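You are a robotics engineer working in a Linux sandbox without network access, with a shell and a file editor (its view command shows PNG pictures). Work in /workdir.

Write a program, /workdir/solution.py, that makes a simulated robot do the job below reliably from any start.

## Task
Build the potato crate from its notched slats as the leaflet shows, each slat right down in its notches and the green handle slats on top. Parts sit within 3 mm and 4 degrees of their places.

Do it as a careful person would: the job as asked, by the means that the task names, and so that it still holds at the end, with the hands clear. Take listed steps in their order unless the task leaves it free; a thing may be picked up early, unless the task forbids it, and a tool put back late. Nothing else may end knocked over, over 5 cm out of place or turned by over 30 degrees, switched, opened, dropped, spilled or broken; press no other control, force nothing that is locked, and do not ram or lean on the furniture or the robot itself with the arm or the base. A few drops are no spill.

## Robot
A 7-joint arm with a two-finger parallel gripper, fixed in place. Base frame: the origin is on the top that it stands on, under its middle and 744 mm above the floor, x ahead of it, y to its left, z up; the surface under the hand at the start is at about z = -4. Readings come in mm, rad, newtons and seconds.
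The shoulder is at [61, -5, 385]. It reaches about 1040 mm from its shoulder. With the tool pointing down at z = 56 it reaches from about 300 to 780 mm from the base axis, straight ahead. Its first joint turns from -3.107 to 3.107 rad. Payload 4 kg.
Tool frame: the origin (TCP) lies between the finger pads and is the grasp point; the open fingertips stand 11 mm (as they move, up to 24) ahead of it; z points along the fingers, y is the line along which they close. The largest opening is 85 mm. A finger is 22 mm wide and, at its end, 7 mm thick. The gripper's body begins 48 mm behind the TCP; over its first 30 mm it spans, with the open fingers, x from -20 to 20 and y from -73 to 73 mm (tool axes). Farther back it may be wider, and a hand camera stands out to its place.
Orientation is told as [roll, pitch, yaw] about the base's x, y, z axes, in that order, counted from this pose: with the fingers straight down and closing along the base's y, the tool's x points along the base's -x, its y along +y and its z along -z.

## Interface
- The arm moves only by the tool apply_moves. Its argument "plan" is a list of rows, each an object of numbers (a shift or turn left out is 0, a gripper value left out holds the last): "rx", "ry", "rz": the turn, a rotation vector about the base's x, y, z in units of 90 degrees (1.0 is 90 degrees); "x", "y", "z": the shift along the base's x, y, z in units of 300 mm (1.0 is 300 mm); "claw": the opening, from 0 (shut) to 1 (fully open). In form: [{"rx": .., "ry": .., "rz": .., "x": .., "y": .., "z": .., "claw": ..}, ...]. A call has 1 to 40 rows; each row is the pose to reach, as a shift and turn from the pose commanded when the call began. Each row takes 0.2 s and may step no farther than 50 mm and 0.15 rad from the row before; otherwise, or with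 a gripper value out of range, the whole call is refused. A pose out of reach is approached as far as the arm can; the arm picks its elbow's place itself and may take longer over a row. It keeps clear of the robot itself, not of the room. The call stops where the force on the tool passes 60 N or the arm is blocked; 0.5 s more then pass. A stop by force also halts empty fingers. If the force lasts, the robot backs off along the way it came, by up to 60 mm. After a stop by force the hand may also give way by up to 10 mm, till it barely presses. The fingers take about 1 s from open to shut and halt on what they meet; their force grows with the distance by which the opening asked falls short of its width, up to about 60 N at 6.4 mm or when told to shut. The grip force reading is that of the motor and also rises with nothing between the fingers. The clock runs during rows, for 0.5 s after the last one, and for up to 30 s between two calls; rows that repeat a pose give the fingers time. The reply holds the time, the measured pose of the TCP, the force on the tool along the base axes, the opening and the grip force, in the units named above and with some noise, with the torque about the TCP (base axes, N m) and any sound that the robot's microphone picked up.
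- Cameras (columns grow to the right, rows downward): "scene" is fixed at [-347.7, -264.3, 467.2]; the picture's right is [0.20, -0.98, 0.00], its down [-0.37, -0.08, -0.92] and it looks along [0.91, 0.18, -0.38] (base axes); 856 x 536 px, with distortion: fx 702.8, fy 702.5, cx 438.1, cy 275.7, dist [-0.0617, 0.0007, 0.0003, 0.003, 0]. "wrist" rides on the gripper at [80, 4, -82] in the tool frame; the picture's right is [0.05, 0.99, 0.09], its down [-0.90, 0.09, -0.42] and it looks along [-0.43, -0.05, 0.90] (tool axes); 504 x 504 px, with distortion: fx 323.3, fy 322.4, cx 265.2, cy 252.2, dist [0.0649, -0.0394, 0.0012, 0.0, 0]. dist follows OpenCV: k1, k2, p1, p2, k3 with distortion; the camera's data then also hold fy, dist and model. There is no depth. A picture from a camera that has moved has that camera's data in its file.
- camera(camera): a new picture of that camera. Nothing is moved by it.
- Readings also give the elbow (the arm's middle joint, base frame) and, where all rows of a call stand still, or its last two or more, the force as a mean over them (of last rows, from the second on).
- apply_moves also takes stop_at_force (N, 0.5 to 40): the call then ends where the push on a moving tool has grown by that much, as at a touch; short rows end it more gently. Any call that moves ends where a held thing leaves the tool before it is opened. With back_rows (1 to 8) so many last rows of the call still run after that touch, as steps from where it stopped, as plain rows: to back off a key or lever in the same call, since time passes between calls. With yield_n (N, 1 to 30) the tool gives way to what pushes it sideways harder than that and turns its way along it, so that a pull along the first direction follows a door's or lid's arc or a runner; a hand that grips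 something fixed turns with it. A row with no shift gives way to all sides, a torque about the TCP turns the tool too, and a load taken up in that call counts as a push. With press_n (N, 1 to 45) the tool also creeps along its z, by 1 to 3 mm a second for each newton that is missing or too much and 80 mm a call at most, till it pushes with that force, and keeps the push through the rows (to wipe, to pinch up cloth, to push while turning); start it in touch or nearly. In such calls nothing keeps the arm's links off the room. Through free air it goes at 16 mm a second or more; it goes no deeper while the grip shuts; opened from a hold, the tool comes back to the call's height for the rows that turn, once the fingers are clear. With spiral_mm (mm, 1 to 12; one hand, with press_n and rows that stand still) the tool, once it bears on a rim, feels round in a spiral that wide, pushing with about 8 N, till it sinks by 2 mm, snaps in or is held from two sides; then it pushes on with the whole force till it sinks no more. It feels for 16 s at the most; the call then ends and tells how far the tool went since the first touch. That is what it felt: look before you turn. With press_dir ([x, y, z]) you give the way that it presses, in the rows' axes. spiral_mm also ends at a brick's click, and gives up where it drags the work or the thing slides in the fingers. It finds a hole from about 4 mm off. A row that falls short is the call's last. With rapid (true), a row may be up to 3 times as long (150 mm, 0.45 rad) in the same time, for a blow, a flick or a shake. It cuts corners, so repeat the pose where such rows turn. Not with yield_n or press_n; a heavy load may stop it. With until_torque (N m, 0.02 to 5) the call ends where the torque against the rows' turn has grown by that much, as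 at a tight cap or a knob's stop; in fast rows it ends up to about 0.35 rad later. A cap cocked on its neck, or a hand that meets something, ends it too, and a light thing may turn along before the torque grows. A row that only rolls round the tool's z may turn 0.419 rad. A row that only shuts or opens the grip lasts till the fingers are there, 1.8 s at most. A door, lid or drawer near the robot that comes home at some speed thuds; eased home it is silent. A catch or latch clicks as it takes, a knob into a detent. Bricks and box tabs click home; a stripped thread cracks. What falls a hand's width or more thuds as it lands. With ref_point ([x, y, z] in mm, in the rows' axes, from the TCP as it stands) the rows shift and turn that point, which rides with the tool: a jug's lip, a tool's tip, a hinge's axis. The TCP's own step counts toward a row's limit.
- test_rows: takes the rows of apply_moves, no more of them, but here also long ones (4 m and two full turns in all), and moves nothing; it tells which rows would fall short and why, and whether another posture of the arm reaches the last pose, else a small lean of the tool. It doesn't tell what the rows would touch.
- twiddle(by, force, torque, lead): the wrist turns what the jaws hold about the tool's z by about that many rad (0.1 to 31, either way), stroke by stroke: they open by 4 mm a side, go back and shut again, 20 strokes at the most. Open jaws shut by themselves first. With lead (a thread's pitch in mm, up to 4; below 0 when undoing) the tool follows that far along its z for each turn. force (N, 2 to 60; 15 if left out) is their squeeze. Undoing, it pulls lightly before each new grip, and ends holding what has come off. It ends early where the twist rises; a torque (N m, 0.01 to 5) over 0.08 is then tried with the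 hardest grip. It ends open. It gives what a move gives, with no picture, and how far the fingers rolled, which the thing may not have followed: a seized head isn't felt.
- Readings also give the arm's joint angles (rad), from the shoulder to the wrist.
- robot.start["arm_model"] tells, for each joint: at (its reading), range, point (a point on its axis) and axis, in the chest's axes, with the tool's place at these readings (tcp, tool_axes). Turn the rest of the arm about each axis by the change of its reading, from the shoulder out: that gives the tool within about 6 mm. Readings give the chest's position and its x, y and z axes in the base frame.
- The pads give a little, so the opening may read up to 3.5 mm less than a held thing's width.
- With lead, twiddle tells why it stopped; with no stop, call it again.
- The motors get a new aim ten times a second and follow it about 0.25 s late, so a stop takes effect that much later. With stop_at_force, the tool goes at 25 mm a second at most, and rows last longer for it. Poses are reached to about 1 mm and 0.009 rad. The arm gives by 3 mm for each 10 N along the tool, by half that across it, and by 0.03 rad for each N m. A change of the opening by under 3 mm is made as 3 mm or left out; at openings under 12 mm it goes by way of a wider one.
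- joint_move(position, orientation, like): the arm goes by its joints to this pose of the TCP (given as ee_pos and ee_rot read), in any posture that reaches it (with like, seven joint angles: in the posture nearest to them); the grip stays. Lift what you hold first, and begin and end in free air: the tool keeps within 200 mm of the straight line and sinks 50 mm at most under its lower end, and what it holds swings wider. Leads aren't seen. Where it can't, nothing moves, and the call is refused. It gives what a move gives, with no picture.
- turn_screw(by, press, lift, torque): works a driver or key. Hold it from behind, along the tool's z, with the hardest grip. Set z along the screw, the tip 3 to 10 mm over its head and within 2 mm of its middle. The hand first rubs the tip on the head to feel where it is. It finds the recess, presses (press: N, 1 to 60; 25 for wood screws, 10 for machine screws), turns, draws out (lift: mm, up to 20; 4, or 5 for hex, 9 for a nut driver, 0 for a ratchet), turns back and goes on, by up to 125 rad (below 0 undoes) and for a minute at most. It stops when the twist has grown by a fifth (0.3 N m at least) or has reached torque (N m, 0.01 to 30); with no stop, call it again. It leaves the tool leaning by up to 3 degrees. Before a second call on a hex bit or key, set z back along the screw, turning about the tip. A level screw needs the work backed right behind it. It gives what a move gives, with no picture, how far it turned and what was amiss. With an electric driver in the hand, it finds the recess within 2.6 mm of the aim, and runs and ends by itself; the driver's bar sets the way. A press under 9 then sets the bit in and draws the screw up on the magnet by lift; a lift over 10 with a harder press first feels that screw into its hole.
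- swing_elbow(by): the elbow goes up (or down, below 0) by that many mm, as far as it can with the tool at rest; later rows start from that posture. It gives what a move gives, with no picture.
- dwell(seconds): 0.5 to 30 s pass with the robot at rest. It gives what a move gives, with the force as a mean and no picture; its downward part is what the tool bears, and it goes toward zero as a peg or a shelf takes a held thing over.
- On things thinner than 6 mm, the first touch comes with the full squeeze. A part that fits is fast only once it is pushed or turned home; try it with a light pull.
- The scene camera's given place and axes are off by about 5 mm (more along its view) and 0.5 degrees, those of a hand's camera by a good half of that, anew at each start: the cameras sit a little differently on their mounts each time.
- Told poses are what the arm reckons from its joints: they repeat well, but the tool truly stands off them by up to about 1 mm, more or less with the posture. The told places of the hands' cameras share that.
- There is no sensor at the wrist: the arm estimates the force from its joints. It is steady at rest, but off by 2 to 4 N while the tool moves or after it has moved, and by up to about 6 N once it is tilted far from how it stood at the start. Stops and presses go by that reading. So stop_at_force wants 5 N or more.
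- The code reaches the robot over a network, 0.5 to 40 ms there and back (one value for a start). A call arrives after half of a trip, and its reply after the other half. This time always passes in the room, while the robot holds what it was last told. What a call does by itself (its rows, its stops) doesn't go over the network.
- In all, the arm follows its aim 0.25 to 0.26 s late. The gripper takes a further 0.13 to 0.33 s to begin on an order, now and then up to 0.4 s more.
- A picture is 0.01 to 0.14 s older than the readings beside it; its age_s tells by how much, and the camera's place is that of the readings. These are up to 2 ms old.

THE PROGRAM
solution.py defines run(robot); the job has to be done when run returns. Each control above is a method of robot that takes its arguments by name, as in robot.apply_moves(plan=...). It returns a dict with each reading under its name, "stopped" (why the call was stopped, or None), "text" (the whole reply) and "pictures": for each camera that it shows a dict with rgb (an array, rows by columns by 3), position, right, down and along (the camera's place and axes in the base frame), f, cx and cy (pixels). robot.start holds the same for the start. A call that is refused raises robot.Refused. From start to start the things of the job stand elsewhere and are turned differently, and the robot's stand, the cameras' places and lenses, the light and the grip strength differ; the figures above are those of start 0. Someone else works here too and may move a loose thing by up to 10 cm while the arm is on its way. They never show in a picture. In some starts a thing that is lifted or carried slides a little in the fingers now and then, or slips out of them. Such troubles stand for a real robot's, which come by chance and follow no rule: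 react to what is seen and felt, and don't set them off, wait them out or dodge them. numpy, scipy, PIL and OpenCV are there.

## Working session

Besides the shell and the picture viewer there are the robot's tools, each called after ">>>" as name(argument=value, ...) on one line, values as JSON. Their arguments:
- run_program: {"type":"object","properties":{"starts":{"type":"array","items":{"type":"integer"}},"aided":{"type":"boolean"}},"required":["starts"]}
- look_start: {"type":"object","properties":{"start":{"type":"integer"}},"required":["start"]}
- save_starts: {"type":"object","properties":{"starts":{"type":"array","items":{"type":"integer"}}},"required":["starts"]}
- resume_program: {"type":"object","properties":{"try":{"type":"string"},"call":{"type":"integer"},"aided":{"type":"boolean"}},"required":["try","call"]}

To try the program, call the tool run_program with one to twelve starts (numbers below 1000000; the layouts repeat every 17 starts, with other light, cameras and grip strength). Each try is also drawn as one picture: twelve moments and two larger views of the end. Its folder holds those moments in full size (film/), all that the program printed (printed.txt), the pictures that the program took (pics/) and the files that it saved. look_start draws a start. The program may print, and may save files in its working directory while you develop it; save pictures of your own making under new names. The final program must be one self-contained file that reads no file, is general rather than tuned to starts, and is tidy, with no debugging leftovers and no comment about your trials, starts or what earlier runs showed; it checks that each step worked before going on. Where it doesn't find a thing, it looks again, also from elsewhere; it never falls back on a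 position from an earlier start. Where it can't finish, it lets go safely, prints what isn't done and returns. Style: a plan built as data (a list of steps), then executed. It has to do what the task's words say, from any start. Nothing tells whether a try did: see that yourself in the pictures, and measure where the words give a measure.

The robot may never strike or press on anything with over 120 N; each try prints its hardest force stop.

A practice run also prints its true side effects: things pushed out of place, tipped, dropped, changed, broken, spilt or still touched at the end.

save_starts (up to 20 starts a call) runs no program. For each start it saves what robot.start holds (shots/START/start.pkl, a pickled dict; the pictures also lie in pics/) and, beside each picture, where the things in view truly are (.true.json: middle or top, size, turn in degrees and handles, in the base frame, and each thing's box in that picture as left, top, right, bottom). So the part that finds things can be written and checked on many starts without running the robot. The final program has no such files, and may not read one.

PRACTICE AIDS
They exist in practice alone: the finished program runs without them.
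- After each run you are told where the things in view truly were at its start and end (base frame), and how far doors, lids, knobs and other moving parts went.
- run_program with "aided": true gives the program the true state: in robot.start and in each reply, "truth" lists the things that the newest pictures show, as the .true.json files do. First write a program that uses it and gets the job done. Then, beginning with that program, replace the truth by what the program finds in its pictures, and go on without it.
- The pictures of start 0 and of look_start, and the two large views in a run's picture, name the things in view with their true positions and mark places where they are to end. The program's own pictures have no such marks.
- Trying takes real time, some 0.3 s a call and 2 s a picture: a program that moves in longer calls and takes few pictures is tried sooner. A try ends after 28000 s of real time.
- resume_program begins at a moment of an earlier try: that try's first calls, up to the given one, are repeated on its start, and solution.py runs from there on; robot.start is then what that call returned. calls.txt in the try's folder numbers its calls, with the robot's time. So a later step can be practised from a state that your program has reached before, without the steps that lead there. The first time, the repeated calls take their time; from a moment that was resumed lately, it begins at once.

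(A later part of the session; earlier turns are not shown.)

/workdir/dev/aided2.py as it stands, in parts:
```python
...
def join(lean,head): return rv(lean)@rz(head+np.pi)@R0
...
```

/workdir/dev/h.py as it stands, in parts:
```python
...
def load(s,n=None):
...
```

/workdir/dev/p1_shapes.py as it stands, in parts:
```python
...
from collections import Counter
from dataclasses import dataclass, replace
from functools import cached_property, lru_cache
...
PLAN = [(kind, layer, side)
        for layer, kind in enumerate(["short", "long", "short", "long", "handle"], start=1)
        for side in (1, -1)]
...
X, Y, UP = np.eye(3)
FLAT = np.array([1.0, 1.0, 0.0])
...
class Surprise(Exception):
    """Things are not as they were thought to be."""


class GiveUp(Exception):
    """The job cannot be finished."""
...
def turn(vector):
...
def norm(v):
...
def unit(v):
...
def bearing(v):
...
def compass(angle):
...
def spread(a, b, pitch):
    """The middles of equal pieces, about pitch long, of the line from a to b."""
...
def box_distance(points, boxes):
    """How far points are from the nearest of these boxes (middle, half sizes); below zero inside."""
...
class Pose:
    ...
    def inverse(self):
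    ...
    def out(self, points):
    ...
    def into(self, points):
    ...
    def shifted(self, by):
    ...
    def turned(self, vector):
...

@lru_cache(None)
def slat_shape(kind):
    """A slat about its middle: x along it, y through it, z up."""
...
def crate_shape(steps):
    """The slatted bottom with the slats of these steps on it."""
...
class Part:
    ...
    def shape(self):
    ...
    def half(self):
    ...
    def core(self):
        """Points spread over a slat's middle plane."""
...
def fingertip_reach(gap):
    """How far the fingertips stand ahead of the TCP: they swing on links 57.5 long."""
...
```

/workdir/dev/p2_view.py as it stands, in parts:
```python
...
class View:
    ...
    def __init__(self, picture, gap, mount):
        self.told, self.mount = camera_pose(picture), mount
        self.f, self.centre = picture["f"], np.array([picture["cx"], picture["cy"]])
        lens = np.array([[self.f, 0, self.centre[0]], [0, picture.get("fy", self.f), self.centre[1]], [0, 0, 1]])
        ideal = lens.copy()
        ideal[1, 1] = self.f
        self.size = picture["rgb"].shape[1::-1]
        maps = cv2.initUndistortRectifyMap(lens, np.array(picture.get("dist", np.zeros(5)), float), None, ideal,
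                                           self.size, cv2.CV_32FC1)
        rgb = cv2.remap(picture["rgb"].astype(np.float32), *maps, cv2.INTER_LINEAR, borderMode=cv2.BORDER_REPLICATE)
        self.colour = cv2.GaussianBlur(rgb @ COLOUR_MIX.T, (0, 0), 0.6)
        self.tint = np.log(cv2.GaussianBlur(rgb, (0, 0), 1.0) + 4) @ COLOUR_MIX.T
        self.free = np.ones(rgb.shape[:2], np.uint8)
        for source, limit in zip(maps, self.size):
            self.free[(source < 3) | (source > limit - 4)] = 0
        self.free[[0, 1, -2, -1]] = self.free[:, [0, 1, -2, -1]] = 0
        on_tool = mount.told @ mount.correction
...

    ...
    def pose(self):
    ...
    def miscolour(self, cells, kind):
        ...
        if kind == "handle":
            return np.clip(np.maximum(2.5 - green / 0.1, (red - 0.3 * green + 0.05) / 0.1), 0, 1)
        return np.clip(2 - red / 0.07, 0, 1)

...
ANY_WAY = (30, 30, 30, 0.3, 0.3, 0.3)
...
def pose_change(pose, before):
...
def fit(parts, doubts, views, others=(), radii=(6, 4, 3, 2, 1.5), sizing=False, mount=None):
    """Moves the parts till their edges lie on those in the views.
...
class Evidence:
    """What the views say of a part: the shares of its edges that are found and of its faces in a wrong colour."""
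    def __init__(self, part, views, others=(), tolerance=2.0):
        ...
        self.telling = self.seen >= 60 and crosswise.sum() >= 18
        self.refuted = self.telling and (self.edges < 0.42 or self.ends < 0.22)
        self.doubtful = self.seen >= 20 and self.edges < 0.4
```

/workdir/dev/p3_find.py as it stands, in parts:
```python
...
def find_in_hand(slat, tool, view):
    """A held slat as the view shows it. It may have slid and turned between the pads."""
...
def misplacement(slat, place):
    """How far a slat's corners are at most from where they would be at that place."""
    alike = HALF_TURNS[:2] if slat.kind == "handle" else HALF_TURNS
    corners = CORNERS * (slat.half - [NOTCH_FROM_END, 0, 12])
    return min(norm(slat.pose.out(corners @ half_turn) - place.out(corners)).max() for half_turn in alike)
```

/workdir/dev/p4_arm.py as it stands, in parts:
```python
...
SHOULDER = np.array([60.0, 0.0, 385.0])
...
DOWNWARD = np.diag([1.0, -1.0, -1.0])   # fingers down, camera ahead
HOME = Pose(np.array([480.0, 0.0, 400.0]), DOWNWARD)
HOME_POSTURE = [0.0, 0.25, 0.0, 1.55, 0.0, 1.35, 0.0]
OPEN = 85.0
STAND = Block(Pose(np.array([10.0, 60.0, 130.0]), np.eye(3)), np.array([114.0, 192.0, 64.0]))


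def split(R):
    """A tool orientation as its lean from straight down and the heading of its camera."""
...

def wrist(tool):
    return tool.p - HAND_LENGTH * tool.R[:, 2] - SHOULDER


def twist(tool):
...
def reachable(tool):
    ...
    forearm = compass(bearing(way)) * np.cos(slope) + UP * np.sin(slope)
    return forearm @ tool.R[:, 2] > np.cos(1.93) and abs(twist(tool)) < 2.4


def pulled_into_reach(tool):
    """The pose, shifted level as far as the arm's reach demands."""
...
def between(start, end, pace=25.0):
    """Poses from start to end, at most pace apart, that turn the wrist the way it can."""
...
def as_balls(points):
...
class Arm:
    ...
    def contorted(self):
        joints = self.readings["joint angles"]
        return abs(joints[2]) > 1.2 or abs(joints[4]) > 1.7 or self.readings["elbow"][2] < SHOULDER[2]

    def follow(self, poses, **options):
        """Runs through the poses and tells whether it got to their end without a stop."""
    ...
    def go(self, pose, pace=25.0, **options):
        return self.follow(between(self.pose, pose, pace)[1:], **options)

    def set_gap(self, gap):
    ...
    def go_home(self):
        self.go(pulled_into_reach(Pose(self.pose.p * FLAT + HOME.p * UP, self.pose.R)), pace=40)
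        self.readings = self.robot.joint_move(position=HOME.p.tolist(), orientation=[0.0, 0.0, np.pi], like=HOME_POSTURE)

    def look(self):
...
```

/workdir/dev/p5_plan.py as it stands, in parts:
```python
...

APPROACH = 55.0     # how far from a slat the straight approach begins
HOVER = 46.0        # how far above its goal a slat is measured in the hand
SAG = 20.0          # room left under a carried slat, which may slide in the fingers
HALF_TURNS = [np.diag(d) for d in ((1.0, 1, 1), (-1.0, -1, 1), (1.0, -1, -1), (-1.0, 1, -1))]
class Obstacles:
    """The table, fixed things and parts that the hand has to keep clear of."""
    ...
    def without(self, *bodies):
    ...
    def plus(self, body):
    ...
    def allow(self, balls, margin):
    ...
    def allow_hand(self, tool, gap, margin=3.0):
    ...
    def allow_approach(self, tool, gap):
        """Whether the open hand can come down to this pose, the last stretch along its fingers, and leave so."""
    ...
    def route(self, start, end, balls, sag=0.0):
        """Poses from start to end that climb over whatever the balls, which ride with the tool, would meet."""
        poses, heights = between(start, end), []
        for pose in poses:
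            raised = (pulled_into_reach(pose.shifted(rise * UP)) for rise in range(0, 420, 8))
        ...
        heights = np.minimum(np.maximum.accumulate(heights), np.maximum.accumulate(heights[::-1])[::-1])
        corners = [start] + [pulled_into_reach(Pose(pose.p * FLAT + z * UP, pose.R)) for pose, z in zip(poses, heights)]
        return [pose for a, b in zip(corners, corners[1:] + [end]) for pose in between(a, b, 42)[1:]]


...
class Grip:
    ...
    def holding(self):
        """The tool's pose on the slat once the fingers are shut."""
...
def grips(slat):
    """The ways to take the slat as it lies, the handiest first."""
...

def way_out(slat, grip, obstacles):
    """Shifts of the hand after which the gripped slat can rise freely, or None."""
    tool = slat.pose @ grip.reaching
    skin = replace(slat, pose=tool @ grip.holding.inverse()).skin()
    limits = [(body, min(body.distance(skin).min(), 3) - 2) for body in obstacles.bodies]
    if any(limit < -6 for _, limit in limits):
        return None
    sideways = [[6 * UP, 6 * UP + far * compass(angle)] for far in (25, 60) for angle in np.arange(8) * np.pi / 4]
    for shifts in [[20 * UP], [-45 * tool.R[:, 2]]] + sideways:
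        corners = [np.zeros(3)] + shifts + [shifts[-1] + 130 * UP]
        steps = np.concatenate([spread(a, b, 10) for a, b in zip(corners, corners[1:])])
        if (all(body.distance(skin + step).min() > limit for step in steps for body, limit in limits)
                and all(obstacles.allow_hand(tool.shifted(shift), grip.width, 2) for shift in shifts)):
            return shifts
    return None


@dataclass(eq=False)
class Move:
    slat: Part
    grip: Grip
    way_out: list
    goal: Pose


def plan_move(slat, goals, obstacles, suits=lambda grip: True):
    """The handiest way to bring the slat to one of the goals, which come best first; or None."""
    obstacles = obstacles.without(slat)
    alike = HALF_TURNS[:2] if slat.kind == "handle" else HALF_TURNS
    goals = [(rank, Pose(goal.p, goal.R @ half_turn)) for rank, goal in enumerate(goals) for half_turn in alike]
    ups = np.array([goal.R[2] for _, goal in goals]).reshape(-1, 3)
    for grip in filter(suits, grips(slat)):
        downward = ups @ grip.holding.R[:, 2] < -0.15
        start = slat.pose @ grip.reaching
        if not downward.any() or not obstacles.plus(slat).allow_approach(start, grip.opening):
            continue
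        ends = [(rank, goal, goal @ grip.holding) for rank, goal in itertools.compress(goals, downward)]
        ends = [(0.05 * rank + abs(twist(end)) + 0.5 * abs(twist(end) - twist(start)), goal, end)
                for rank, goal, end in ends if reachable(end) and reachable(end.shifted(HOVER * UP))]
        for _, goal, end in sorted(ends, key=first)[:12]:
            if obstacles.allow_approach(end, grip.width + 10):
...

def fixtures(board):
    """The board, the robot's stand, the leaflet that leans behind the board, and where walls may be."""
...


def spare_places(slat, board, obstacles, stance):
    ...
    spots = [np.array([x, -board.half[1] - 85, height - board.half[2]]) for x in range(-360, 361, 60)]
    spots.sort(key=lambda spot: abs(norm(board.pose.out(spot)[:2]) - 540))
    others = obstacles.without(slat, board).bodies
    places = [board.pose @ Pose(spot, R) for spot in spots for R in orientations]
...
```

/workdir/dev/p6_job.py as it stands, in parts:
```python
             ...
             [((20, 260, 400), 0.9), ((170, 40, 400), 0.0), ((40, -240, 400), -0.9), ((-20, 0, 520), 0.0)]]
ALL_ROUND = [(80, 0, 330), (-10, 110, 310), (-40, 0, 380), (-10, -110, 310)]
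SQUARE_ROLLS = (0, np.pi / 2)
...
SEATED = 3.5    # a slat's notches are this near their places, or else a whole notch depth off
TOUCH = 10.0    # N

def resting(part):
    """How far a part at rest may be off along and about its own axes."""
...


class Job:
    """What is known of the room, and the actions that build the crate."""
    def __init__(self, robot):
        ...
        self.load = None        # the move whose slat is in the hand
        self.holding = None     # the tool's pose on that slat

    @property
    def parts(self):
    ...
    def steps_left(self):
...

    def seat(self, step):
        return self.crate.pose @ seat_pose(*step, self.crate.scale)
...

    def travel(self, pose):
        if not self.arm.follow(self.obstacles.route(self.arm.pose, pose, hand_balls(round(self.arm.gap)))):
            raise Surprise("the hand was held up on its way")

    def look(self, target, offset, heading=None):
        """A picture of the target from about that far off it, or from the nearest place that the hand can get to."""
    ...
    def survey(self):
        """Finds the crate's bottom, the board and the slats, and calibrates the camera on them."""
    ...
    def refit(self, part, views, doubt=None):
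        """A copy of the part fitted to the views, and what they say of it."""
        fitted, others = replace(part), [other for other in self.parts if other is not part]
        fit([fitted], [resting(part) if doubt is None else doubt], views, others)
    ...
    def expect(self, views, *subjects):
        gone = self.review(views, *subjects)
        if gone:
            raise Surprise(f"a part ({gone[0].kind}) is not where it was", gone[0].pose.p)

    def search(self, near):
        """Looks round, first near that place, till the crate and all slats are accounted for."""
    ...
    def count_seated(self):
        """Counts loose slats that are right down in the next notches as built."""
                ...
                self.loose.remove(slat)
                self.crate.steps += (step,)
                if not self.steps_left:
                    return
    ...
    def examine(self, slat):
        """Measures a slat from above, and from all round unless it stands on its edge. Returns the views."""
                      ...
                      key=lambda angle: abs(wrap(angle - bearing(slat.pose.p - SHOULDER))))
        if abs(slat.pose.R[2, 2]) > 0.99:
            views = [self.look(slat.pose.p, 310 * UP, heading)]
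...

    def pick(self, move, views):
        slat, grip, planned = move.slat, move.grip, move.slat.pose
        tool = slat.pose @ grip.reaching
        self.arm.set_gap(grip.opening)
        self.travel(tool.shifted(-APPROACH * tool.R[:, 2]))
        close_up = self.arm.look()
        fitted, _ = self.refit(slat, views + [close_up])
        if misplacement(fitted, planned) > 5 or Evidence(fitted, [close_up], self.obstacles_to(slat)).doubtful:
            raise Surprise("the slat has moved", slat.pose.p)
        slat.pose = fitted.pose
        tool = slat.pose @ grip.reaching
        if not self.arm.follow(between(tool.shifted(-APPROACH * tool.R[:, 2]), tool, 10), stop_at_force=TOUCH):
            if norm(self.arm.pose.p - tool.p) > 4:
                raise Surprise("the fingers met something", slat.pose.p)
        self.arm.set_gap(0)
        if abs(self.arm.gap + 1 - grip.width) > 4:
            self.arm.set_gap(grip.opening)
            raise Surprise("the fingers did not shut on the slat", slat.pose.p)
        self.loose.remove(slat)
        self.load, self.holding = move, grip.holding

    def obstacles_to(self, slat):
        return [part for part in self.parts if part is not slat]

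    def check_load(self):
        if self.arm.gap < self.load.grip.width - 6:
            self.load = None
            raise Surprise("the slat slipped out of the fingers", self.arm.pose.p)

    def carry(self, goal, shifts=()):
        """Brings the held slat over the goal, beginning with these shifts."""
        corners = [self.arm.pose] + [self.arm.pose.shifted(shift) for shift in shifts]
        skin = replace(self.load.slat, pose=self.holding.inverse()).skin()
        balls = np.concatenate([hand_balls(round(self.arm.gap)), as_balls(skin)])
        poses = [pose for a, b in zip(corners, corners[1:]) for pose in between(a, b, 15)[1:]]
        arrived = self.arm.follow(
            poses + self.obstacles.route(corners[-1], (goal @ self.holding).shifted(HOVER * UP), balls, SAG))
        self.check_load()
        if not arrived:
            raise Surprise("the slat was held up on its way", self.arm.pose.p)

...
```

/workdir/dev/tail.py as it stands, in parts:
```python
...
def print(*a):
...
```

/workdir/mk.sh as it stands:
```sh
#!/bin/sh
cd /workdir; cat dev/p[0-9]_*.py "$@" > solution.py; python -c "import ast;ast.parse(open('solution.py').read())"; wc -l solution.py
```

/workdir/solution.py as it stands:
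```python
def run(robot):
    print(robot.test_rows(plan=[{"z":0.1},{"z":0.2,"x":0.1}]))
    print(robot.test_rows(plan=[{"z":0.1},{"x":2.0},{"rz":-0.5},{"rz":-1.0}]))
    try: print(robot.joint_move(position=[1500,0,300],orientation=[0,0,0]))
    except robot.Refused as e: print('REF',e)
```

```bash
cd /workdir && python - <<'E'
import re
def sub(f,a,b):
    s=open(f).read(); assert s.count(a)==1,(f,a,s.count(a)); open(f,'w').write(s.replace(a,b))
f='dev/p2_view.py'
sub(f,"""        self.free = np.ones(rgb.shape[:2], np.uint8)
""","""        self.glare = rgb[..., 0] > 245
        self.free = np.ones(rgb.shape[:2], np.uint8)
""")
sub(f,"return np.clip(2 - red / 0.07, 0, 1)","return np.clip(2 - red / 0.07, 0, 1) * ~self.glare[cells]")
sub(f,"(self.edges < 0.42 or self.ends < 0.22)","(self.edges < 0.42 or self.edges + self.ends < 0.7)")

f='dev/p4_arm.py'
sub(f,"np.cos(1.93)","np.cos(1.9)")
sub(f,'''def wrist(tool):''','''def upright(tool):
    return tool.turned(-split(tool.R)[0])


def leans_far(tool):
    return norm(split(tool.R)[0]) > 0.85


def wrist(tool):''')
sub(f,'''@lru_cache(None)
def hand_balls''','''def through(corners, pace):
    """The poses that lead on from the first of these through all the others."""
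    return [pose for a, b in zip(corners, corners[1:]) for pose in between(a, b, pace)[1:]]


@lru_cache(None)
def hand_balls''')
sub(f,'''        joints = self.readings["joint angles"]
        return abs(joints[2]) > 1.2 or abs(joints[4]) > 1.7 or self.readings["elbow"][2] < SHOULDER[2]
''','''        _, _, upper_arm, _, forearm, _, hand = np.abs(self.readings["joint angles"])
        return upper_arm > 1.4 or forearm > (2.7 if leans_far(self.pose) else 1.6) or hand > 2.85
''')
sub(f,'''        return self.follow(between(self.pose, pose, pace)[1:], **options)''','''        return self.follow(through([self.pose, pose], pace), **options)''')
sub(f,'''        self.go(pulled_into_reach(Pose(self.pose.p * FLAT + HOME.p * UP, self.pose.R)), pace=40)
        self.readings = self.robot.joint_move(position=HOME.p.tolist(), orientation=[0.0, 0.0, np.pi], like=HOME_POSTURE)
''','''        above = Pose(self.pose.p * FLAT + HOME.p * UP, self.pose.R)
        if not self.go(pulled_into_reach(above), pace=40):
            self.go(pulled_into_reach(upright(above)), pace=40)
        self.readings = self.robot.joint_move(position=HOME.p.tolist(), orientation=[0, 0, np.pi], like=HOME_POSTURE)

    def draw_back(self):
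        self.go(pulled_into_reach(self.pose.shifted(-APPROACH * self.pose.R[:, 2])), pace=15)
''')
sub(f,'''OPEN = 85.0
''','''OPEN = 85.0
APPROACH = 55.0                         # how far from a slat the straight approach begins
''')

f='dev/p5_plan.py'
sub(f,"APPROACH = 55.0     # how far from a slat the straight approach begins\n","")
sub(f,'''        poses, heights = between(start, end), []
''','''        stations = [upright(pose) for pose in (start, end) if leans_far(pose)]
        poses, heights = [start] + through([start, *stations, end], 25), []
''')
sub(f,'''        corners = [start] + [pulled_into_reach(Pose(pose.p * FLAT + z * UP, pose.R)) for pose, z in zip(poses, heights)]
        return [pose for a, b in zip(corners, corners[1:] + [end]) for pose in between(a, b, 42)[1:]]
''','''        raised = [pulled_into_reach(Pose(pose.p * FLAT + z * UP, pose.R)) for pose, z in zip(poses, heights)]
        return through([start, *raised, end], 42)

    def allow_shifts(self, slat, shifts):
        """Whether the slat can go through these shifts without pressing into what it lies near."""
        skin = slat.skin()
        limits = [(body, min(body.distance(skin).min(), 3) - 2) for body in self.bodies]
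        steps = np.concatenate([spread(a, b, 10) for a, b in zip([np.zeros(3)] + shifts, shifts)])
        return all(body.distance(skin + step).min() > max(limit, -6) for step in steps for body, limit in limits)
''')
s=open(f).read()
a=s.index('def way_out('); b=s.index('def fixtures(')
s=s[:a]+'''def way_out(slat, grip, obstacles):
    """Shifts of the hand after which the gripped slat can rise freely, or None."""
    tool = slat.pose @ grip.reaching
    gripped = replace(slat, pose=tool @ grip.holding.inverse())
    if not obstacles.allow(as_balls(gripped.skin()), -4):
        return None
    sideways = [[6 * UP, 6 * UP + far * compass(angle)] for far in (25, 60) for angle in np.arange(8) * np.pi / 4]
    for shifts in [[20 * UP], [-45 * tool.R[:, 2]]] + sideways:
        if (all(obstacles.allow_hand(tool.shifted(shift), grip.width, 2) for shift in shifts)
                and obstacles.allow_shifts(gripped, shifts + [shifts[-1] + 130 * UP])):
            return shifts
    return None


def alike_poses(kind, poses):
    """The poses in which a slat of this kind fills the same places."""
    half_turns = HALF_TURNS[:2] if kind == "handle" else HALF_TURNS
    return [Pose(pose.p, pose.R @ half_turn) for pose in poses for half_turn in half_turns]


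def handiest_goal(start, holding, width, goals, obstacles):
    """The goal that a slat which is held so is brought to most easily from the tool's start; or None."""
    ends = [(goal, goal @ holding) for goal in goals if goal.R[2] @ holding.R[:, 2] < -0.15]
    ends = [(abs(norm(goal.p[:2]) - 540) / 40 + abs(twist(end)) + 0.5 * abs(twist(end) - twist(start)), goal, end)
            for goal, end in ends if reachable(end) and reachable(end.shifted(HOVER * UP))]
    return next((goal for _, goal, end in sorted(ends, key=first)[:12] if obstacles.allow_approach(end, width + 10)), None)


@dataclass(eq=False)
class Move:
    slat: Part
    grip: Grip
    way_out: list
    goal: Pose


def plan_move(slat, goals, obstacles, suits):
    """The handiest way to bring the slat to one of the goals with a grip that suits; or None."""
    obstacles, goals = obstacles.without(slat), alike_poses(slat.kind, goals)
    ups = np.array([goal.R[2] for goal in goals]).reshape(-1, 3)
    for grip in grips(slat):
        if (ups @ grip.holding.R[:, 2] < -0.15).any() and suits(grip):
            start = slat.pose @ grip.reaching
            goal = (obstacles.plus(slat).allow_approach(start, grip.opening)
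                    and handiest_goal(start, grip.holding, grip.width, goals, obstacles))
            shifts = goal and way_out(slat, grip, obstacles)
            if shifts:
                return Move(slat, grip, shifts, goal)
    return None


@dataclass(eq=False)
class Drag:
    slat: Part
    tool: Pose
    shift: np.ndarray


def plan_drag(slat, board, obstacles, suits):
    """A way to draw the slat into the open with the shut fingertips pressed on it; or None."""
    obstacles = obstacles.without(slat)
    beside = obstacles.without(board).bodies

    def room(shift):
        return np.min([np.minimum(body.distance(slat.core() + shift), 110) for body in beside], axis=0).mean()

    shifts = [far * compass(angle) for far in (25, 50, 80) for angle in np.arange(16) * np.pi / 8]
    shifts = [shift for shift in shifts if room(shift) > room(0) + 4 and obstacles.allow_shifts(slat, [shift])]
    axis = 1 + np.abs(slat.pose.R[2, 1:]).argmax()
    top = np.sign(slat.pose.R[2, axis]) * slat.half[axis] * np.eye(3)[axis]
    leans = [np.zeros(3)] + [lean * compass(angle) for lean in (0.3, 0.6) for angle in np.arange(8) * np.pi / 4]
    headings = bearing(slat.pose.p) + np.array(sorted(np.arange(-5, 6) * np.pi / 8, key=abs))
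    for offset, lean, heading in itertools.product((0, 25, -25, 55, -55, 80, -80), leans, headings):
        R = turn(lean) @ turn(heading * UP) @ DOWNWARD
        tips = slat.pose.out(top + offset * X) + (np.abs(R[2, :2]) @ [11, 7]) * UP
        tool = Pose(tips - fingertip_reach(0) * R[:, 2], R)
        if suits(tool) and obstacles.allow_approach(tool, 0):
            for shift in sorted(shifts, key=room, reverse=True):
                if all(obstacles.allow_approach(tool.shifted(share * shift), 0) for share in (1, 0.66, 0.33)):
                    return Drag(slat, tool, shift)
    return None


'''+s[b:]
s=s.replace('''    spots.sort(key=lambda spot: abs(norm(board.pose.out(spot)[:2]) - 540))
''','')
open(f,'w').write(s)

f='dev/p3_find.py'
sub(f,'''    alike = HALF_TURNS[:2] if slat.kind == "handle" else HALF_TURNS
''','')
sub(f,'''min(norm(slat.pose.out(corners @ half_turn) - place.out(corners)).max() for half_turn in alike)''',
 '''min(norm(slat.pose.out(corners) - alike.out(corners)).max() for alike in alike_poses(slat.kind, [place]))''')

f='dev/p6_job.py'
sub(f,'''        self.holding = None     # the tool's pose on that slat
''','''        self.holding = None     # the tool's pose on that slat
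        self.tried = []         # the tool's poses at the slats since one was last seated
''')
sub(f,'''    def travel(self, pose):
        if not self.arm.follow(self.obstacles.route(self.arm.pose, pose, hand_balls(round(self.arm.gap)))):
            raise Surprise("the hand was held up on its way")
''','''    def travel(self, pose, shifts=()):
        """Brings the hand and its load to the pose, beginning with these shifts; by way of home if the joints jam."""
        arm, balls = self.arm, hand_balls(round(self.arm.gap))
        if self.load:
            balls = np.concatenate([balls, as_balls(replace(self.load.slat, pose=self.holding.inverse()).skin())])
        for from_home in (arm.contorted and not shifts, True):
            if from_home:
                arm.go_home()
            corners = [arm.pose] + [arm.pose.shifted(shift) for shift in shifts if not from_home]
            route = self.obstacles.route(corners[-1], pose, balls, SAG if self.load else 0)
            arrived = arm.follow(through(corners, 15) + route)
            self.check_load()
            if arrived and (from_home or not arm.contorted):
                return
            if arm.readings["stopped"]:
                break
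        raise Surprise("the hand was held up on its way")
''')
sub(f,'''        if gone:
            raise Surprise(f"a part ({gone[0].kind}) is not where it was", gone[0].pose.p)
''','''        if gone:
            raise Surprise(f"a part ({gone[0].kind}) is not where it was", gone[0])
''')
sub(f,"ALL_ROUND = [(80, 0, 330), (-10, 110, 310), (-40, 0, 380), (-10, -110, 310)]","ALL_ROUND = [(90, 0, 350), (-10, 120, 350), (-40, 0, 380), (-10, -120, 350)]")
s=open(f).read()
a=s.index('    def pick(self')
s=s[:a]+'''    def pick(self, move, views):
        slat, grip = move.slat, move.grip
        tool = slat.pose @ grip.reaching
        self.tried.append(tool)
        self.arm.set_gap(grip.opening)
        self.travel(tool.shifted(-APPROACH * tool.R[:, 2]))
        close_up = self.arm.look()
        fitted, _ = self.refit(slat, views + [close_up])
        if misplacement(fitted, slat.pose) > 5 or Evidence(fitted, [close_up], self.all_but(slat)).doubtful:
            raise Surprise("the slat has moved", slat)
        slat.pose = fitted.pose
        tool = slat.pose @ grip.reaching
        self.arm.follow(between(tool.shifted(-APPROACH * tool.R[:, 2]), tool, 10), stop_at_force=TOUCH)
        if norm(self.arm.pose.p - tool.p) > 4:
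            raise Surprise("the fingers met something", slat)
        self.arm.set_gap(0)
        if abs(self.arm.gap + 1 - grip.width) > 4:
            self.arm.set_gap(grip.opening)
            raise Surprise("the fingers did not shut on the slat", slat)
        self.loose.remove(slat)
        self.load, self.holding = move, grip.holding

    def check_load(self):
        if self.load and self.arm.gap < self.load.grip.width - 6:
            self.load = None
            raise Surprise("the slat slipped out of the fingers")

    def carry(self, goal, shifts):
        self.travel((goal @ self.holding).shifted(HOVER * UP), shifts)

    def measure_load(self):
        """Measures how the slat sits in the fingers, and the crate if that is in the picture too."""
        view, tool = self.arm.look(), self.arm.pose
        slat = find_in_hand(replace(self.load.slat, pose=tool @ self.holding.inverse()), tool, view)
        self.holding = slat.pose.inverse() @ tool
        crate = replace(self.crate)
        fit([crate], [(0.6, 0.6, 0.3, 1e-4, 1e-4, 0.003)], [view], [slat] + self.loose, radii=(4, 3, 2, 1.5, 1))
        evidence = Evidence(crate, [view], [slat] + self.loose)
        if evidence.edges > 0.55 and norm(crate.pose.p - tool.p) < 300:
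            self.crate.pose = crate.pose
        return evidence

    def lower(self, goal, pace):
        """Lowers the held slat till it bears. Returns whether it has got down to the goal."""
        target = goal @ self.holding
        if self.arm.go(target.shifted(28 * UP)):
            self.arm.go(target.shifted(-4 * UP), pace, stop_at_force=TOUCH)
        self.check_load()
        if self.arm.pose.p[2] - target.p[2] > SEATED:
            self.measure_load()
        return self.arm.pose.p[2] - (goal @ self.holding).p[2] < SEATED + 1

    def release(self):
        slat, width = self.load.slat, self.load.grip.width
        slat.pose = self.arm.pose @ self.holding.inverse()
        self.loose.append(slat)
        self.load = None
        self.arm.set_gap(width + 11)
        self.arm.draw_back()
        return slat

    def put_in(self, move, views):
        """Seats a slat in the notches of the plan's next step and checks it there."""
        step = self.steps_left[0]
        self.pick(move, views)
        half_turn = self.seat(step).inverse() @ move.goal
        self.carry(move.goal, move.way_out)
        for along, across in ((0, 0), (0, 0), (3, 0), (-3, 0), (0, 2.5), (0, -2.5)):
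            if self.measure_load().doubtful:
                raise Surprise("the crate has moved", self.crate)
            if self.lower(self.seat(step) @ half_turn.shifted([along, across, 0]), pace=4):
                break
            self.arm.go(self.arm.pose.shifted(25 * UP))
        else:
            raise Surprise("the slat does not go into its notches", self.crate)
        slat = self.release()
        views = [self.look(slat.pose.p, side * slat.pose.R[:, 1] + 40 * unit(slat.pose.p * FLAT) + 260 * UP)
                 for side in (90, -90)]
        slat.pose = self.refit(slat, views, ANY_WAY)[0].pose
        self.expect(views, self.crate, slat)
        self.count_seated()

    def put_down(self, goal, shifts=()):
        self.carry(goal, shifts)
        self.measure_load()
        self.lower(goal, pace=2.5)
        self.arm.go(self.arm.pose.shifted(2 * UP))
        self.release()

    def put_aside(self, move, views):
        self.pick(move, views)
        self.put_down(move.goal, move.way_out)

    def drag(self, drag, _):
        slat, tool = drag.slat, drag.tool
        self.tried.append(tool)
        self.arm.set_gap(0)
        self.travel(tool.shifted(-APPROACH * tool.R[:, 2]))
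        self.arm.go(tool.shifted(5 * tool.R[:, 2]), pace=4, stop_at_force=6)
        self.arm.go(self.arm.pose.shifted(drag.shift), pace=5, press_n=TOUCH, press_dir=(-UP).tolist())
        self.arm.draw_back()
        self.loose.remove(slat)
        self.search(slat.pose.p + drag.shift)

    def free_hand(self):
        """Puts down what the hand holds, on the free table if it can, and draws the hand back."""
        with suppress(Surprise):
            if self.load:
                self.arm.go_home()
                self.check_load()
                goals = (handiest_goal(HOME, self.holding, self.load.grip.width,
                                       alike_poses(self.load.slat.kind, places), self.obstacles)
                         for places in self.spare_places(self.load.slat))
                self.put_down(next(filter(None, goals), self.load.slat.pose))
        if self.load:
            self.arm.go(self.arm.pose.shifted(-HOME.p * UP), pace=5, stop_at_force=TOUCH)
            self.release()
        self.arm.draw_back()
        self.arm.go_home()

    # ------------------------------------------------------------ deciding

    def untried(self, tool):
        """Whether the hand has not gone to this pose in vain twice already."""
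        changes = [pose_change(tool, other) for other in self.tried]
        return sum(norm(change[:3]) < 15 and norm(change[3:]) < 0.2 for change in changes) < 2

    def spare_places(self, slat):
        return (spare_places(slat, self.board, self.obstacles, stance) for stance in ("on edge", "on end", "flat"))

    def plan_in(self, slat):
        step = self.steps_left[0]
        column = np.concatenate([replace(slat, pose=self.seat(step).shifted(rise * UP)).skin() for rise in (0, 40, 80)])
        if slat.kind != step[0] or any(other.distance(column).min() < 2 for other in self.loose if other is not slat):
            return None
        return plan_move(slat, [self.seat(step)], self.obstacles,
                         lambda grip: grip.square and self.untried(slat.pose @ grip.reaching))

    def plan_aside(self, slat):
        moves = (plan_move(slat, places, self.obstacles, lambda grip: self.untried(slat.pose @ grip.reaching))
                 for places in self.spare_places(slat))
        return next(filter(None, moves), None)

    def plan_drag(self, slat):
        return plan_drag(slat, self.board, self.obstacles, self.untried)

    def in_the_way(self, slat):
        """Whether the slat lies on the crate, or so near that the growing walls would shut it in."""
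        distance = box_distance(self.crate.pose.into(slat.skin()) / self.crate.scale, crate_shape(tuple(PLAN)).bounds).min()
        if distance < 3 or not on_edge(slat):
            return distance < 80
        step = next(step for step in self.steps_left if step[0] == slat.kind)
        grown = replace(self.crate, steps=tuple(PLAN[:PLAN.index(step)]))
        return (distance < 40 and step != self.steps_left[0]
                and not plan_move(slat, [self.seat(step)], Obstacles(self.obstacles.table, [grown]),
                                  lambda grip: grip.square and grip.cost < 2.7))

    def advance(self):
        """Does the next thing that brings the plan's next step nearer."""
        kind = self.steps_left[0][0]
        slats = sorted(self.loose, key=lambda slat: norm((slat.pose.p - self.crate.pose.p) * FLAT))
        for wanted in (list(filter(self.in_the_way, slats)), [slat for slat in slats if slat.kind == kind]):
            beside = [slat for slat in slats
                      if slat not in wanted and any(slat.distance(other.skin()).min() < 45 for other in wanted)]
            for plan, act, candidates in ((self.plan_in, self.put_in, wanted),
                                          (self.plan_aside, self.put_aside, wanted + beside),
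                                          (self.plan_drag, self.drag, wanted + beside)):
                for slat in filter(plan, candidates):
                    views = self.examine(slat)
                    action = plan(slat)
                    if action:
                        return act(action, views)
        raise Surprise(f"the fingers cannot get at a {kind} slat")

    def build(self):
        self.arm.go_home()
        surveyed, doubt = False, None
        for _ in range(6 * len(PLAN)):
            try:
                if not surveyed:
                    self.survey()
                    surveyed, doubt = True, self.crate.pose.p if self.missing else None
                elif doubt is not None or not self.steps_left:
                    self.search(self.crate.pose.p if doubt is None else doubt)
                    doubt = None
                    if not self.steps_left:
                        return
                else:
                    self.advance()
            except Surprise as surprise:
                print(f"Looking again: {surprise}.")
                doubt = (surprise.part or self.arm).pose.p
                self.free_hand()
                self.loose = [slat for slat in self.loose if slat is not surprise.part]
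        raise GiveUp("too many attempts have failed")


def run(robot):
    job = Job(robot)
    try:
        job.build()
        print("The crate is built.")
    except (GiveUp, robot.Refused) as reason:
        left = ", ".join(f"{kind} slat of layer {layer}" for kind, layer, _ in job.steps_left)
        print(f"Stopped: {reason}. Not done: {left or 'the last check'}.")
    with suppress(robot.Refused):
        job.free_hand()
'''
open(f,'w').write(s)
sub(f,'''    def seat(self, step):''','''    def all_but(self, part):
        return [other for other in self.parts if other is not part]

    def seat(self, step):''')
sub(f,"replace(part), [other for other in self.parts if other is not part]","replace(part), self.all_but(part)")
sub(f,"        if abs(slat.pose.R[2, 2]) > 0.99:","        if on_edge(slat):")
sub(f,'''def resting(part):''','''def on_edge(slat):
    return abs(slat.pose.R[2, 2]) > 0.99


def resting(part):''')
sub(f,'''                self.crate.steps += (step,)
''','''                self.crate.steps, self.tried = self.crate.steps + (step,), []
''')
f='dev/p1_shapes.py'
sub(f,'''    """Things are not as they were thought to be."""
''','''    """Things, or one part, are not as they were thought to be."""

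    def __init__(self, what, part=None):
        super().__init__(what)
        self.part = part
''')
sub(f,"from dataclasses","from contextlib import suppress\nfrom dataclasses")
E
grep -n "half_turn\|seat(step)" runs/008_start0/solution.py | sed -n 1,30p | cut -c1-160
```

```text
764:    return min(norm(slat.pose.out(corners @ half_turn) - place.out(corners)).max() for half_turn in alike)
976:    for by_faces, half_turn in itertools.product((True, False), HALF_TURNS):
977:        frame = half_turn if by_faces else half_turn @ turn(np.pi / 2 * X)
1025:    goals = [(rank, Pose(goal.p, goal.R @ half_turn)) for rank, goal in enumerate(goals) for half_turn in alike]
1224:            if Evidence(Part(step[0], self.seat(step), rest.scale), views, [rest] + self.loose).refuted:
1230:            if slat.kind == step[0] and step[1] == self.steps_left[0][1] and misplacement(slat, self.seat(step)) < SEATED:
1324:        self.carry(self.seat(step), shifts)
1328:            if self.lower(self.seat(step) @ ORIGIN.shifted([along, across, 0]), pace=4):
1359:        return plan_move(slat, [self.seat(step)], self.obstacles, lambda grip: grip.square)
1367:        return not plan_move(slat, [self.seat(step)], Obstacles(self.obstacles.table, [grown]),
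```

```bash
cd /workdir && ./mk.sh dev/tail.py && OMP_NUM_THREADS=1 python -c "import solution"
```

```text
1617 solution.py
```

>>> run_program(starts=[2,3,4,5,6,7], aided=true)

```text
start 2: the program ran to its end; ended at 403 s after 238 calls; force stops 0; side effects: none; picture: runs/010_start2/film.png
truly, at the start (base frame, mm): slatted bottom middle [513.0, 24.0, 31.0], turned -32.0 degrees; short slat middle [271.0, 217.0, 31.0], turned 56.0 degrees; short slat middle [308.0, 193.0, 31.0], turned 56.0 degrees; long slat middle [778.0, -158.0, 31.0], turned 56.0 degrees; long slat middle [741.0, -133.0, 31.0], turned 56.0 degrees; short slat middle [345.0, 168.0, 31.0], turned 56.0 degrees; short slat middle [382.0, 143.0, 31.0], turned 56.0 degrees; long slat middle [704.0, -108.0, 31.0], turned 56.0 degrees; long slat middle [667.0, -84.0, 31.0], turned 56.0 degrees; handle slat middle [234.0, 242.0, 37.0], turned 56.0 degrees; handle slat middle [455.0, -69.0, 37.0], turned -34.0 degrees; crate parts board middle [515.0, 19.0, 4.0], turned -34.0 degrees; leaflet middle [665.0, 262.0, 131.0], turned -37.0 degrees
truly, at the end (base frame, mm): slatted bottom middle [514.0, 24.0, 31.0], turned -32.0 degrees; short slat middle [428.0, 79.0, 113.0], turned 58.0 degrees; short slat middle [603.0, -32.0, 113.0], turned 58.0 degrees; long slat middle [478.0, -35.0, 140.0], turned 148.0 degrees; long slat middle [553.0, 83.0, 140.0], turned -32.0 degrees; short slat middle [427.0, 80.0, 58.0], turned 58.0 degrees; short slat middle [602.0, -32.0, 58.0], turned 58.0 degrees; long slat middle [478.0, -35.0, 86.0], turned -32.0 degrees; long slat middle [553.0, 83.0, 86.0], turned -32.0 degrees; handle slat middle [428.0, 79.0, 173.0], turned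 57.0 degrees; handle slat middle [604.0, -32.0, 173.0], turned 58.0 degrees; crate parts board middle [515.0, 19.0, 4.0], turned -34.0 degrees; leaflet middle [665.0, 262.0, 131.0], turned -37.0 degrees
The crate is built.

start 3: the program ran to its end; ended at 413 s after 245 calls; force stops 0; side effects: none; picture: runs/010_start3/film.png
truly, at the start (base frame, mm): slatted bottom middle [536.0, 41.0, 27.0], turned -133.0 degrees; short slat middle [759.0, 250.0, 27.0], turned -49.0 degrees; short slat middle [725.0, 220.0, 27.0], turned -49.0 degrees; long slat middle [215.0, -196.0, 27.0], turned -79.0 degrees; long slat middle [295.0, -116.0, 27.0], turned -49.0 degrees; short slat middle [691.0, 191.0, 27.0], turned -49.0 degrees; short slat middle [657.0, 161.0, 27.0], turned -49.0 degrees; long slat middle [329.0, -87.0, 27.0], turned -49.0 degrees; long slat middle [363.0, -57.0, 27.0], turned -49.0 degrees; handle slat middle [793.0, 279.0, 33.0], turned -49.0 degrees; handle slat middle [433.0, 144.0, 33.0], turned -139.0 degrees; crate parts board middle [503.0, 65.0, 0.0], turned -139.0 degrees; leaflet middle [700.0, -143.0, 127.0], turned -137.0 degrees
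truly, at the end (base frame, mm): slatted bottom middle [538.0, 41.0, 27.0], turned -133.0 degrees; short slat middle [610.0, 117.0, 109.0], turned -43.0 degrees; short slat middle [468.0, -35.0, 109.0], turned -43.0 degrees; long slat middle [489.0, 89.0, 136.0], turned 47.0 degrees; long slat middle [590.0, -7.0, 136.0], turned 47.0 degrees; short slat middle [610.0, 116.0, 54.0], turned -43.0 degrees; short slat middle [468.0, -35.0, 54.0], turned -43.0 degrees; long slat middle [488.0, 89.0, 81.0], turned 47.0 degrees; long slat middle [590.0, -7.0, 81.0], turned 47.0 degrees; handle slat middle [610.0, 118.0, 169.0], turned -43.0 degrees; handle slat middle [468.0, -35.0, 169.0], turned 137.0 degrees; crate parts board middle [503.0, 65.0, 0.0], turned -139.0 degrees; leaflet middle [700.0, -143.0, 127.0], turned -137.0 degrees
The crate is built.

start 4: the program ran to its end; ended at 391 s after 224 calls; force stops 0; side effects: none; picture: runs/010_start4/film.png
truly, at the start (base frame, mm): slatted bottom middle [513.0, 131.0, 27.0], turned -128.0 degrees; short slat middle [703.0, 378.0, 27.0], turned -38.0 degrees; short slat middle [676.0, 343.0, 27.0], turned -38.0 degrees; long slat middle [280.0, -93.0, 27.0], turned -45.0 degrees; long slat middle [324.0, -67.0, 27.0], turned -38.0 degrees; short slat middle [649.0, 308.0, 27.0], turned -38.0 degrees; short slat middle [622.0, 272.0, 27.0], turned -38.0 degrees; long slat middle [351.0, -32.0, 27.0], turned -38.0 degrees; long slat middle [378.0, 3.0, 27.0], turned -38.0 degrees; handle slat middle [730.0, 413.0, 33.0], turned -38.0 degrees; handle slat middle [405.0, 214.0, 33.0], turned -128.0 degrees; crate parts board middle [490.0, 149.0, -1.0], turned -128.0 degrees; leaflet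 middle [713.0, -13.0, 126.0], turned -126.0 degrees
truly, at the end (base frame, mm): slatted bottom middle [515.0, 132.0, 27.0], turned -128.0 degrees; short slat middle [582.0, 219.0, 112.0], turned -38.0 degrees; short slat middle [449.0, 47.0, 112.0], turned -38.0 degrees; long slat middle [458.0, 178.0, 140.0], turned 52.0 degrees; long slat middle [573.0, 89.0, 140.0], turned 52.0 degrees; short slat middle [581.0, 218.0, 55.0], turned -38.0 degrees; short slat middle [448.0, 47.0, 55.0], turned -38.0 degrees; long slat middle [457.0, 177.0, 83.0], turned 52.0 degrees; long slat middle [573.0, 88.0, 83.0], turned 52.0 degrees; handle slat middle [582.0, 219.0, 175.0], turned -38.0 degrees; handle slat middle [449.0, 47.0, 175.0], turned 142.0 degrees; leaflet middle [713.0, -13.0, 126.0], turned -126.0 degrees; crate parts board middle [490.0, 149.0, -1.0], turned -128.0 degrees
The crate is built.

start 5: the program ran to its end; ended at 402 s after 240 calls; force stops 0; side effects: none; picture: runs/010_start5/film.png
truly, at the start (base frame, mm): slatted bottom middle [548.0, -26.0, 33.0], turned -35.0 degrees; short slat middle [305.0, 146.0, 33.0], turned 55.0 degrees; short slat middle [340.0, 122.0, 33.0], turned 55.0 degrees; long slat middle [841.0, -231.0, 33.0], turned 38.0 degrees; long slat middle [744.0, -200.0, 33.0], turned 55.0 degrees; short slat middle [374.0, 97.0, 33.0], turned 55.0 degrees; short slat middle [409.0, 73.0, 33.0], turned 55.0 degrees; long slat middle [710.0, -175.0, 33.0], turned 55.0 degrees; long slat middle [655.0, -160.0, 33.0], turned -121.0 degrees; handle slat middle [270.0, 171.0, 39.0], turned 55.0 degrees; handle slat middle [471.0, -135.0, 39.0], turned -35.0 degrees; crate parts board middle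 [532.0, -49.0, 4.0], turned -35.0 degrees; leaflet middle [694.0, 177.0, 130.0], turned -37.0 degrees
truly, at the end (base frame, mm): slatted bottom middle [550.0, -28.0, 33.0], turned -35.0 degrees; short slat middle [458.0, 37.0, 122.0], turned 55.0 degrees; short slat middle [645.0, -93.0, 122.0], turned 55.0 degrees; long slat middle [508.0, -91.0, 152.0], turned -35.0 degrees; long slat middle [507.0, -90.0, 92.0], turned 145.0 degrees; short slat middle [457.0, 37.0, 63.0], turned 55.0 degrees; short slat middle [644.0, -93.0, 63.0], turned 55.0 degrees; long slat middle [595.0, 35.0, 92.0], turned -35.0 degrees; long slat middle [596.0, 35.0, 152.0], turned 145.0 degrees; handle slat middle [459.0, 37.0, 188.0], turned 55.0 degrees; handle slat middle [645.0, -93.0, 188.0], turned 55.0 degrees; crate parts board middle [532.0, -49.0, 4.0], turned -35.0 degrees; leaflet middle [694.0, 177.0, 130.0], turned -37.0 degrees
The crate is built.

start 6: the program ran to its end; ended at 500 s after 285 calls; force stops 0; side effects: none; picture: runs/010_start6/film.png
truly, at the start (base frame, mm): slatted bottom middle [575.0, -24.0, 28.0], turned -36.0 degrees; short slat middle [334.0, 153.0, 28.0], turned 54.0 degrees; short slat middle [368.0, 128.0, 28.0], turned 54.0 degrees; long slat middle [803.0, -228.0, 28.0], turned 54.0 degrees; long slat middle [769.0, -202.0, 28.0], turned 54.0 degrees; short slat middle [376.0, 90.0, 28.0], turned 51.0 degrees; short slat middle [437.0, 77.0, 28.0], turned 54.0 degrees; long slat middle [734.0, -177.0, 28.0], turned 54.0 degrees; long slat middle [700.0, -152.0, 28.0], turned 54.0 degrees; handle slat middle [300.0, 178.0, 34.0], turned 54.0 degrees; handle slat middle [494.0, -136.0, 34.0], turned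 -36.0 degrees; leaflet middle [734.0, 174.0, 129.0], turned -34.0 degrees; crate parts board middle [558.0, -48.0, 2.0], turned -36.0 degrees
truly, at the end (base frame, mm): slatted bottom middle [579.0, -23.0, 28.0], turned -36.0 degrees; short slat middle [498.0, 36.0, 108.0], turned 54.0 degrees; short slat middle [661.0, -82.0, 108.0], turned 54.0 degrees; long slat middle [539.0, -78.0, 134.0], turned 144.0 degrees; long slat middle [619.0, 32.0, 134.0], turned -36.0 degrees; short slat middle [498.0, 37.0, 55.0], turned 54.0 degrees; short slat middle [661.0, -82.0, 55.0], turned 54.0 degrees; long slat middle [540.0, -78.0, 81.0], turned -36.0 degrees; long slat middle [619.0, 32.0, 81.0], turned -36.0 degrees; handle slat middle [498.0, 36.0, 166.0], turned 54.0 degrees; handle slat middle [661.0, -83.0, 166.0], turned 54.0 degrees; crate parts board middle [558.0, -48.0, 2.0], turned -36.0 degrees; leaflet middle [734.0, 174.0, 129.0], turned -34.0 degrees
Looking again: the slat slipped out of the fingers.
Looking again: the slat slipped out of the fingers.
Looking again: the slat slipped out of the fingers.
The crate is built.

start 7: the program ran to its end; ended at 380 s after 227 calls; force stops 0; side effects: none; picture: runs/010_start7/film.png
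truly, at the start (base frame, mm): slatted bottom middle [545.0, 136.0, 29.0], turned -134.0 degrees; short slat middle [754.0, 349.0, 29.0], turned -44.0 degrees; short slat middle [724.0, 319.0, 29.0], turned -44.0 degrees; long slat middle [257.0, -78.0, 29.0], turned -34.0 degrees; long slat middle [342.0, -30.0, 29.0], turned -44.0 degrees; short slat middle [693.0, 279.0, 29.0], turned -44.0 degrees; short slat middle [665.0, 258.0, 29.0], turned -44.0 degrees; long slat middle [372.0, 1.0, 29.0], turned -44.0 degrees; long slat middle [401.0, 31.0, 29.0], turned -44.0 degrees; handle slat middle [784.0, 379.0, 34.0], turned -44.0 degrees; handle slat middle [447.0, 232.0, 34.0], turned -134.0 degrees; crate parts board middle [524.0, 156.0, 1.0], turned -134.0 degrees; leaflet middle [707.0, -46.0, 128.0], turned -135.0 degrees
truly, at the end (base frame, mm): slatted bottom middle [546.0, 135.0, 29.0], turned -134.0 degrees; short slat middle [620.0, 211.0, 111.0], turned -44.0 degrees; short slat middle [474.0, 60.0, 111.0], turned -44.0 degrees; long slat middle [496.0, 185.0, 138.0], turned 46.0 degrees; long slat middle [598.0, 87.0, 138.0], turned 46.0 degrees; short slat middle [620.0, 210.0, 56.0], turned -44.0 degrees; short slat middle [474.0, 60.0, 56.0], turned -44.0 degrees; long slat middle [496.0, 184.0, 83.0], turned 46.0 degrees; long slat middle [598.0, 86.0, 83.0], turned 46.0 degrees; handle slat middle [620.0, 211.0, 171.0], turned -44.0 degrees; handle slat middle [474.0, 61.0, 171.0], turned 136.0 degrees; leaflet middle [707.0, -46.0, 128.0], turned -135.0 degrees; crate parts board middle [524.0, 156.0, 1.0], turned -134.0 degrees
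The crate is built.
```

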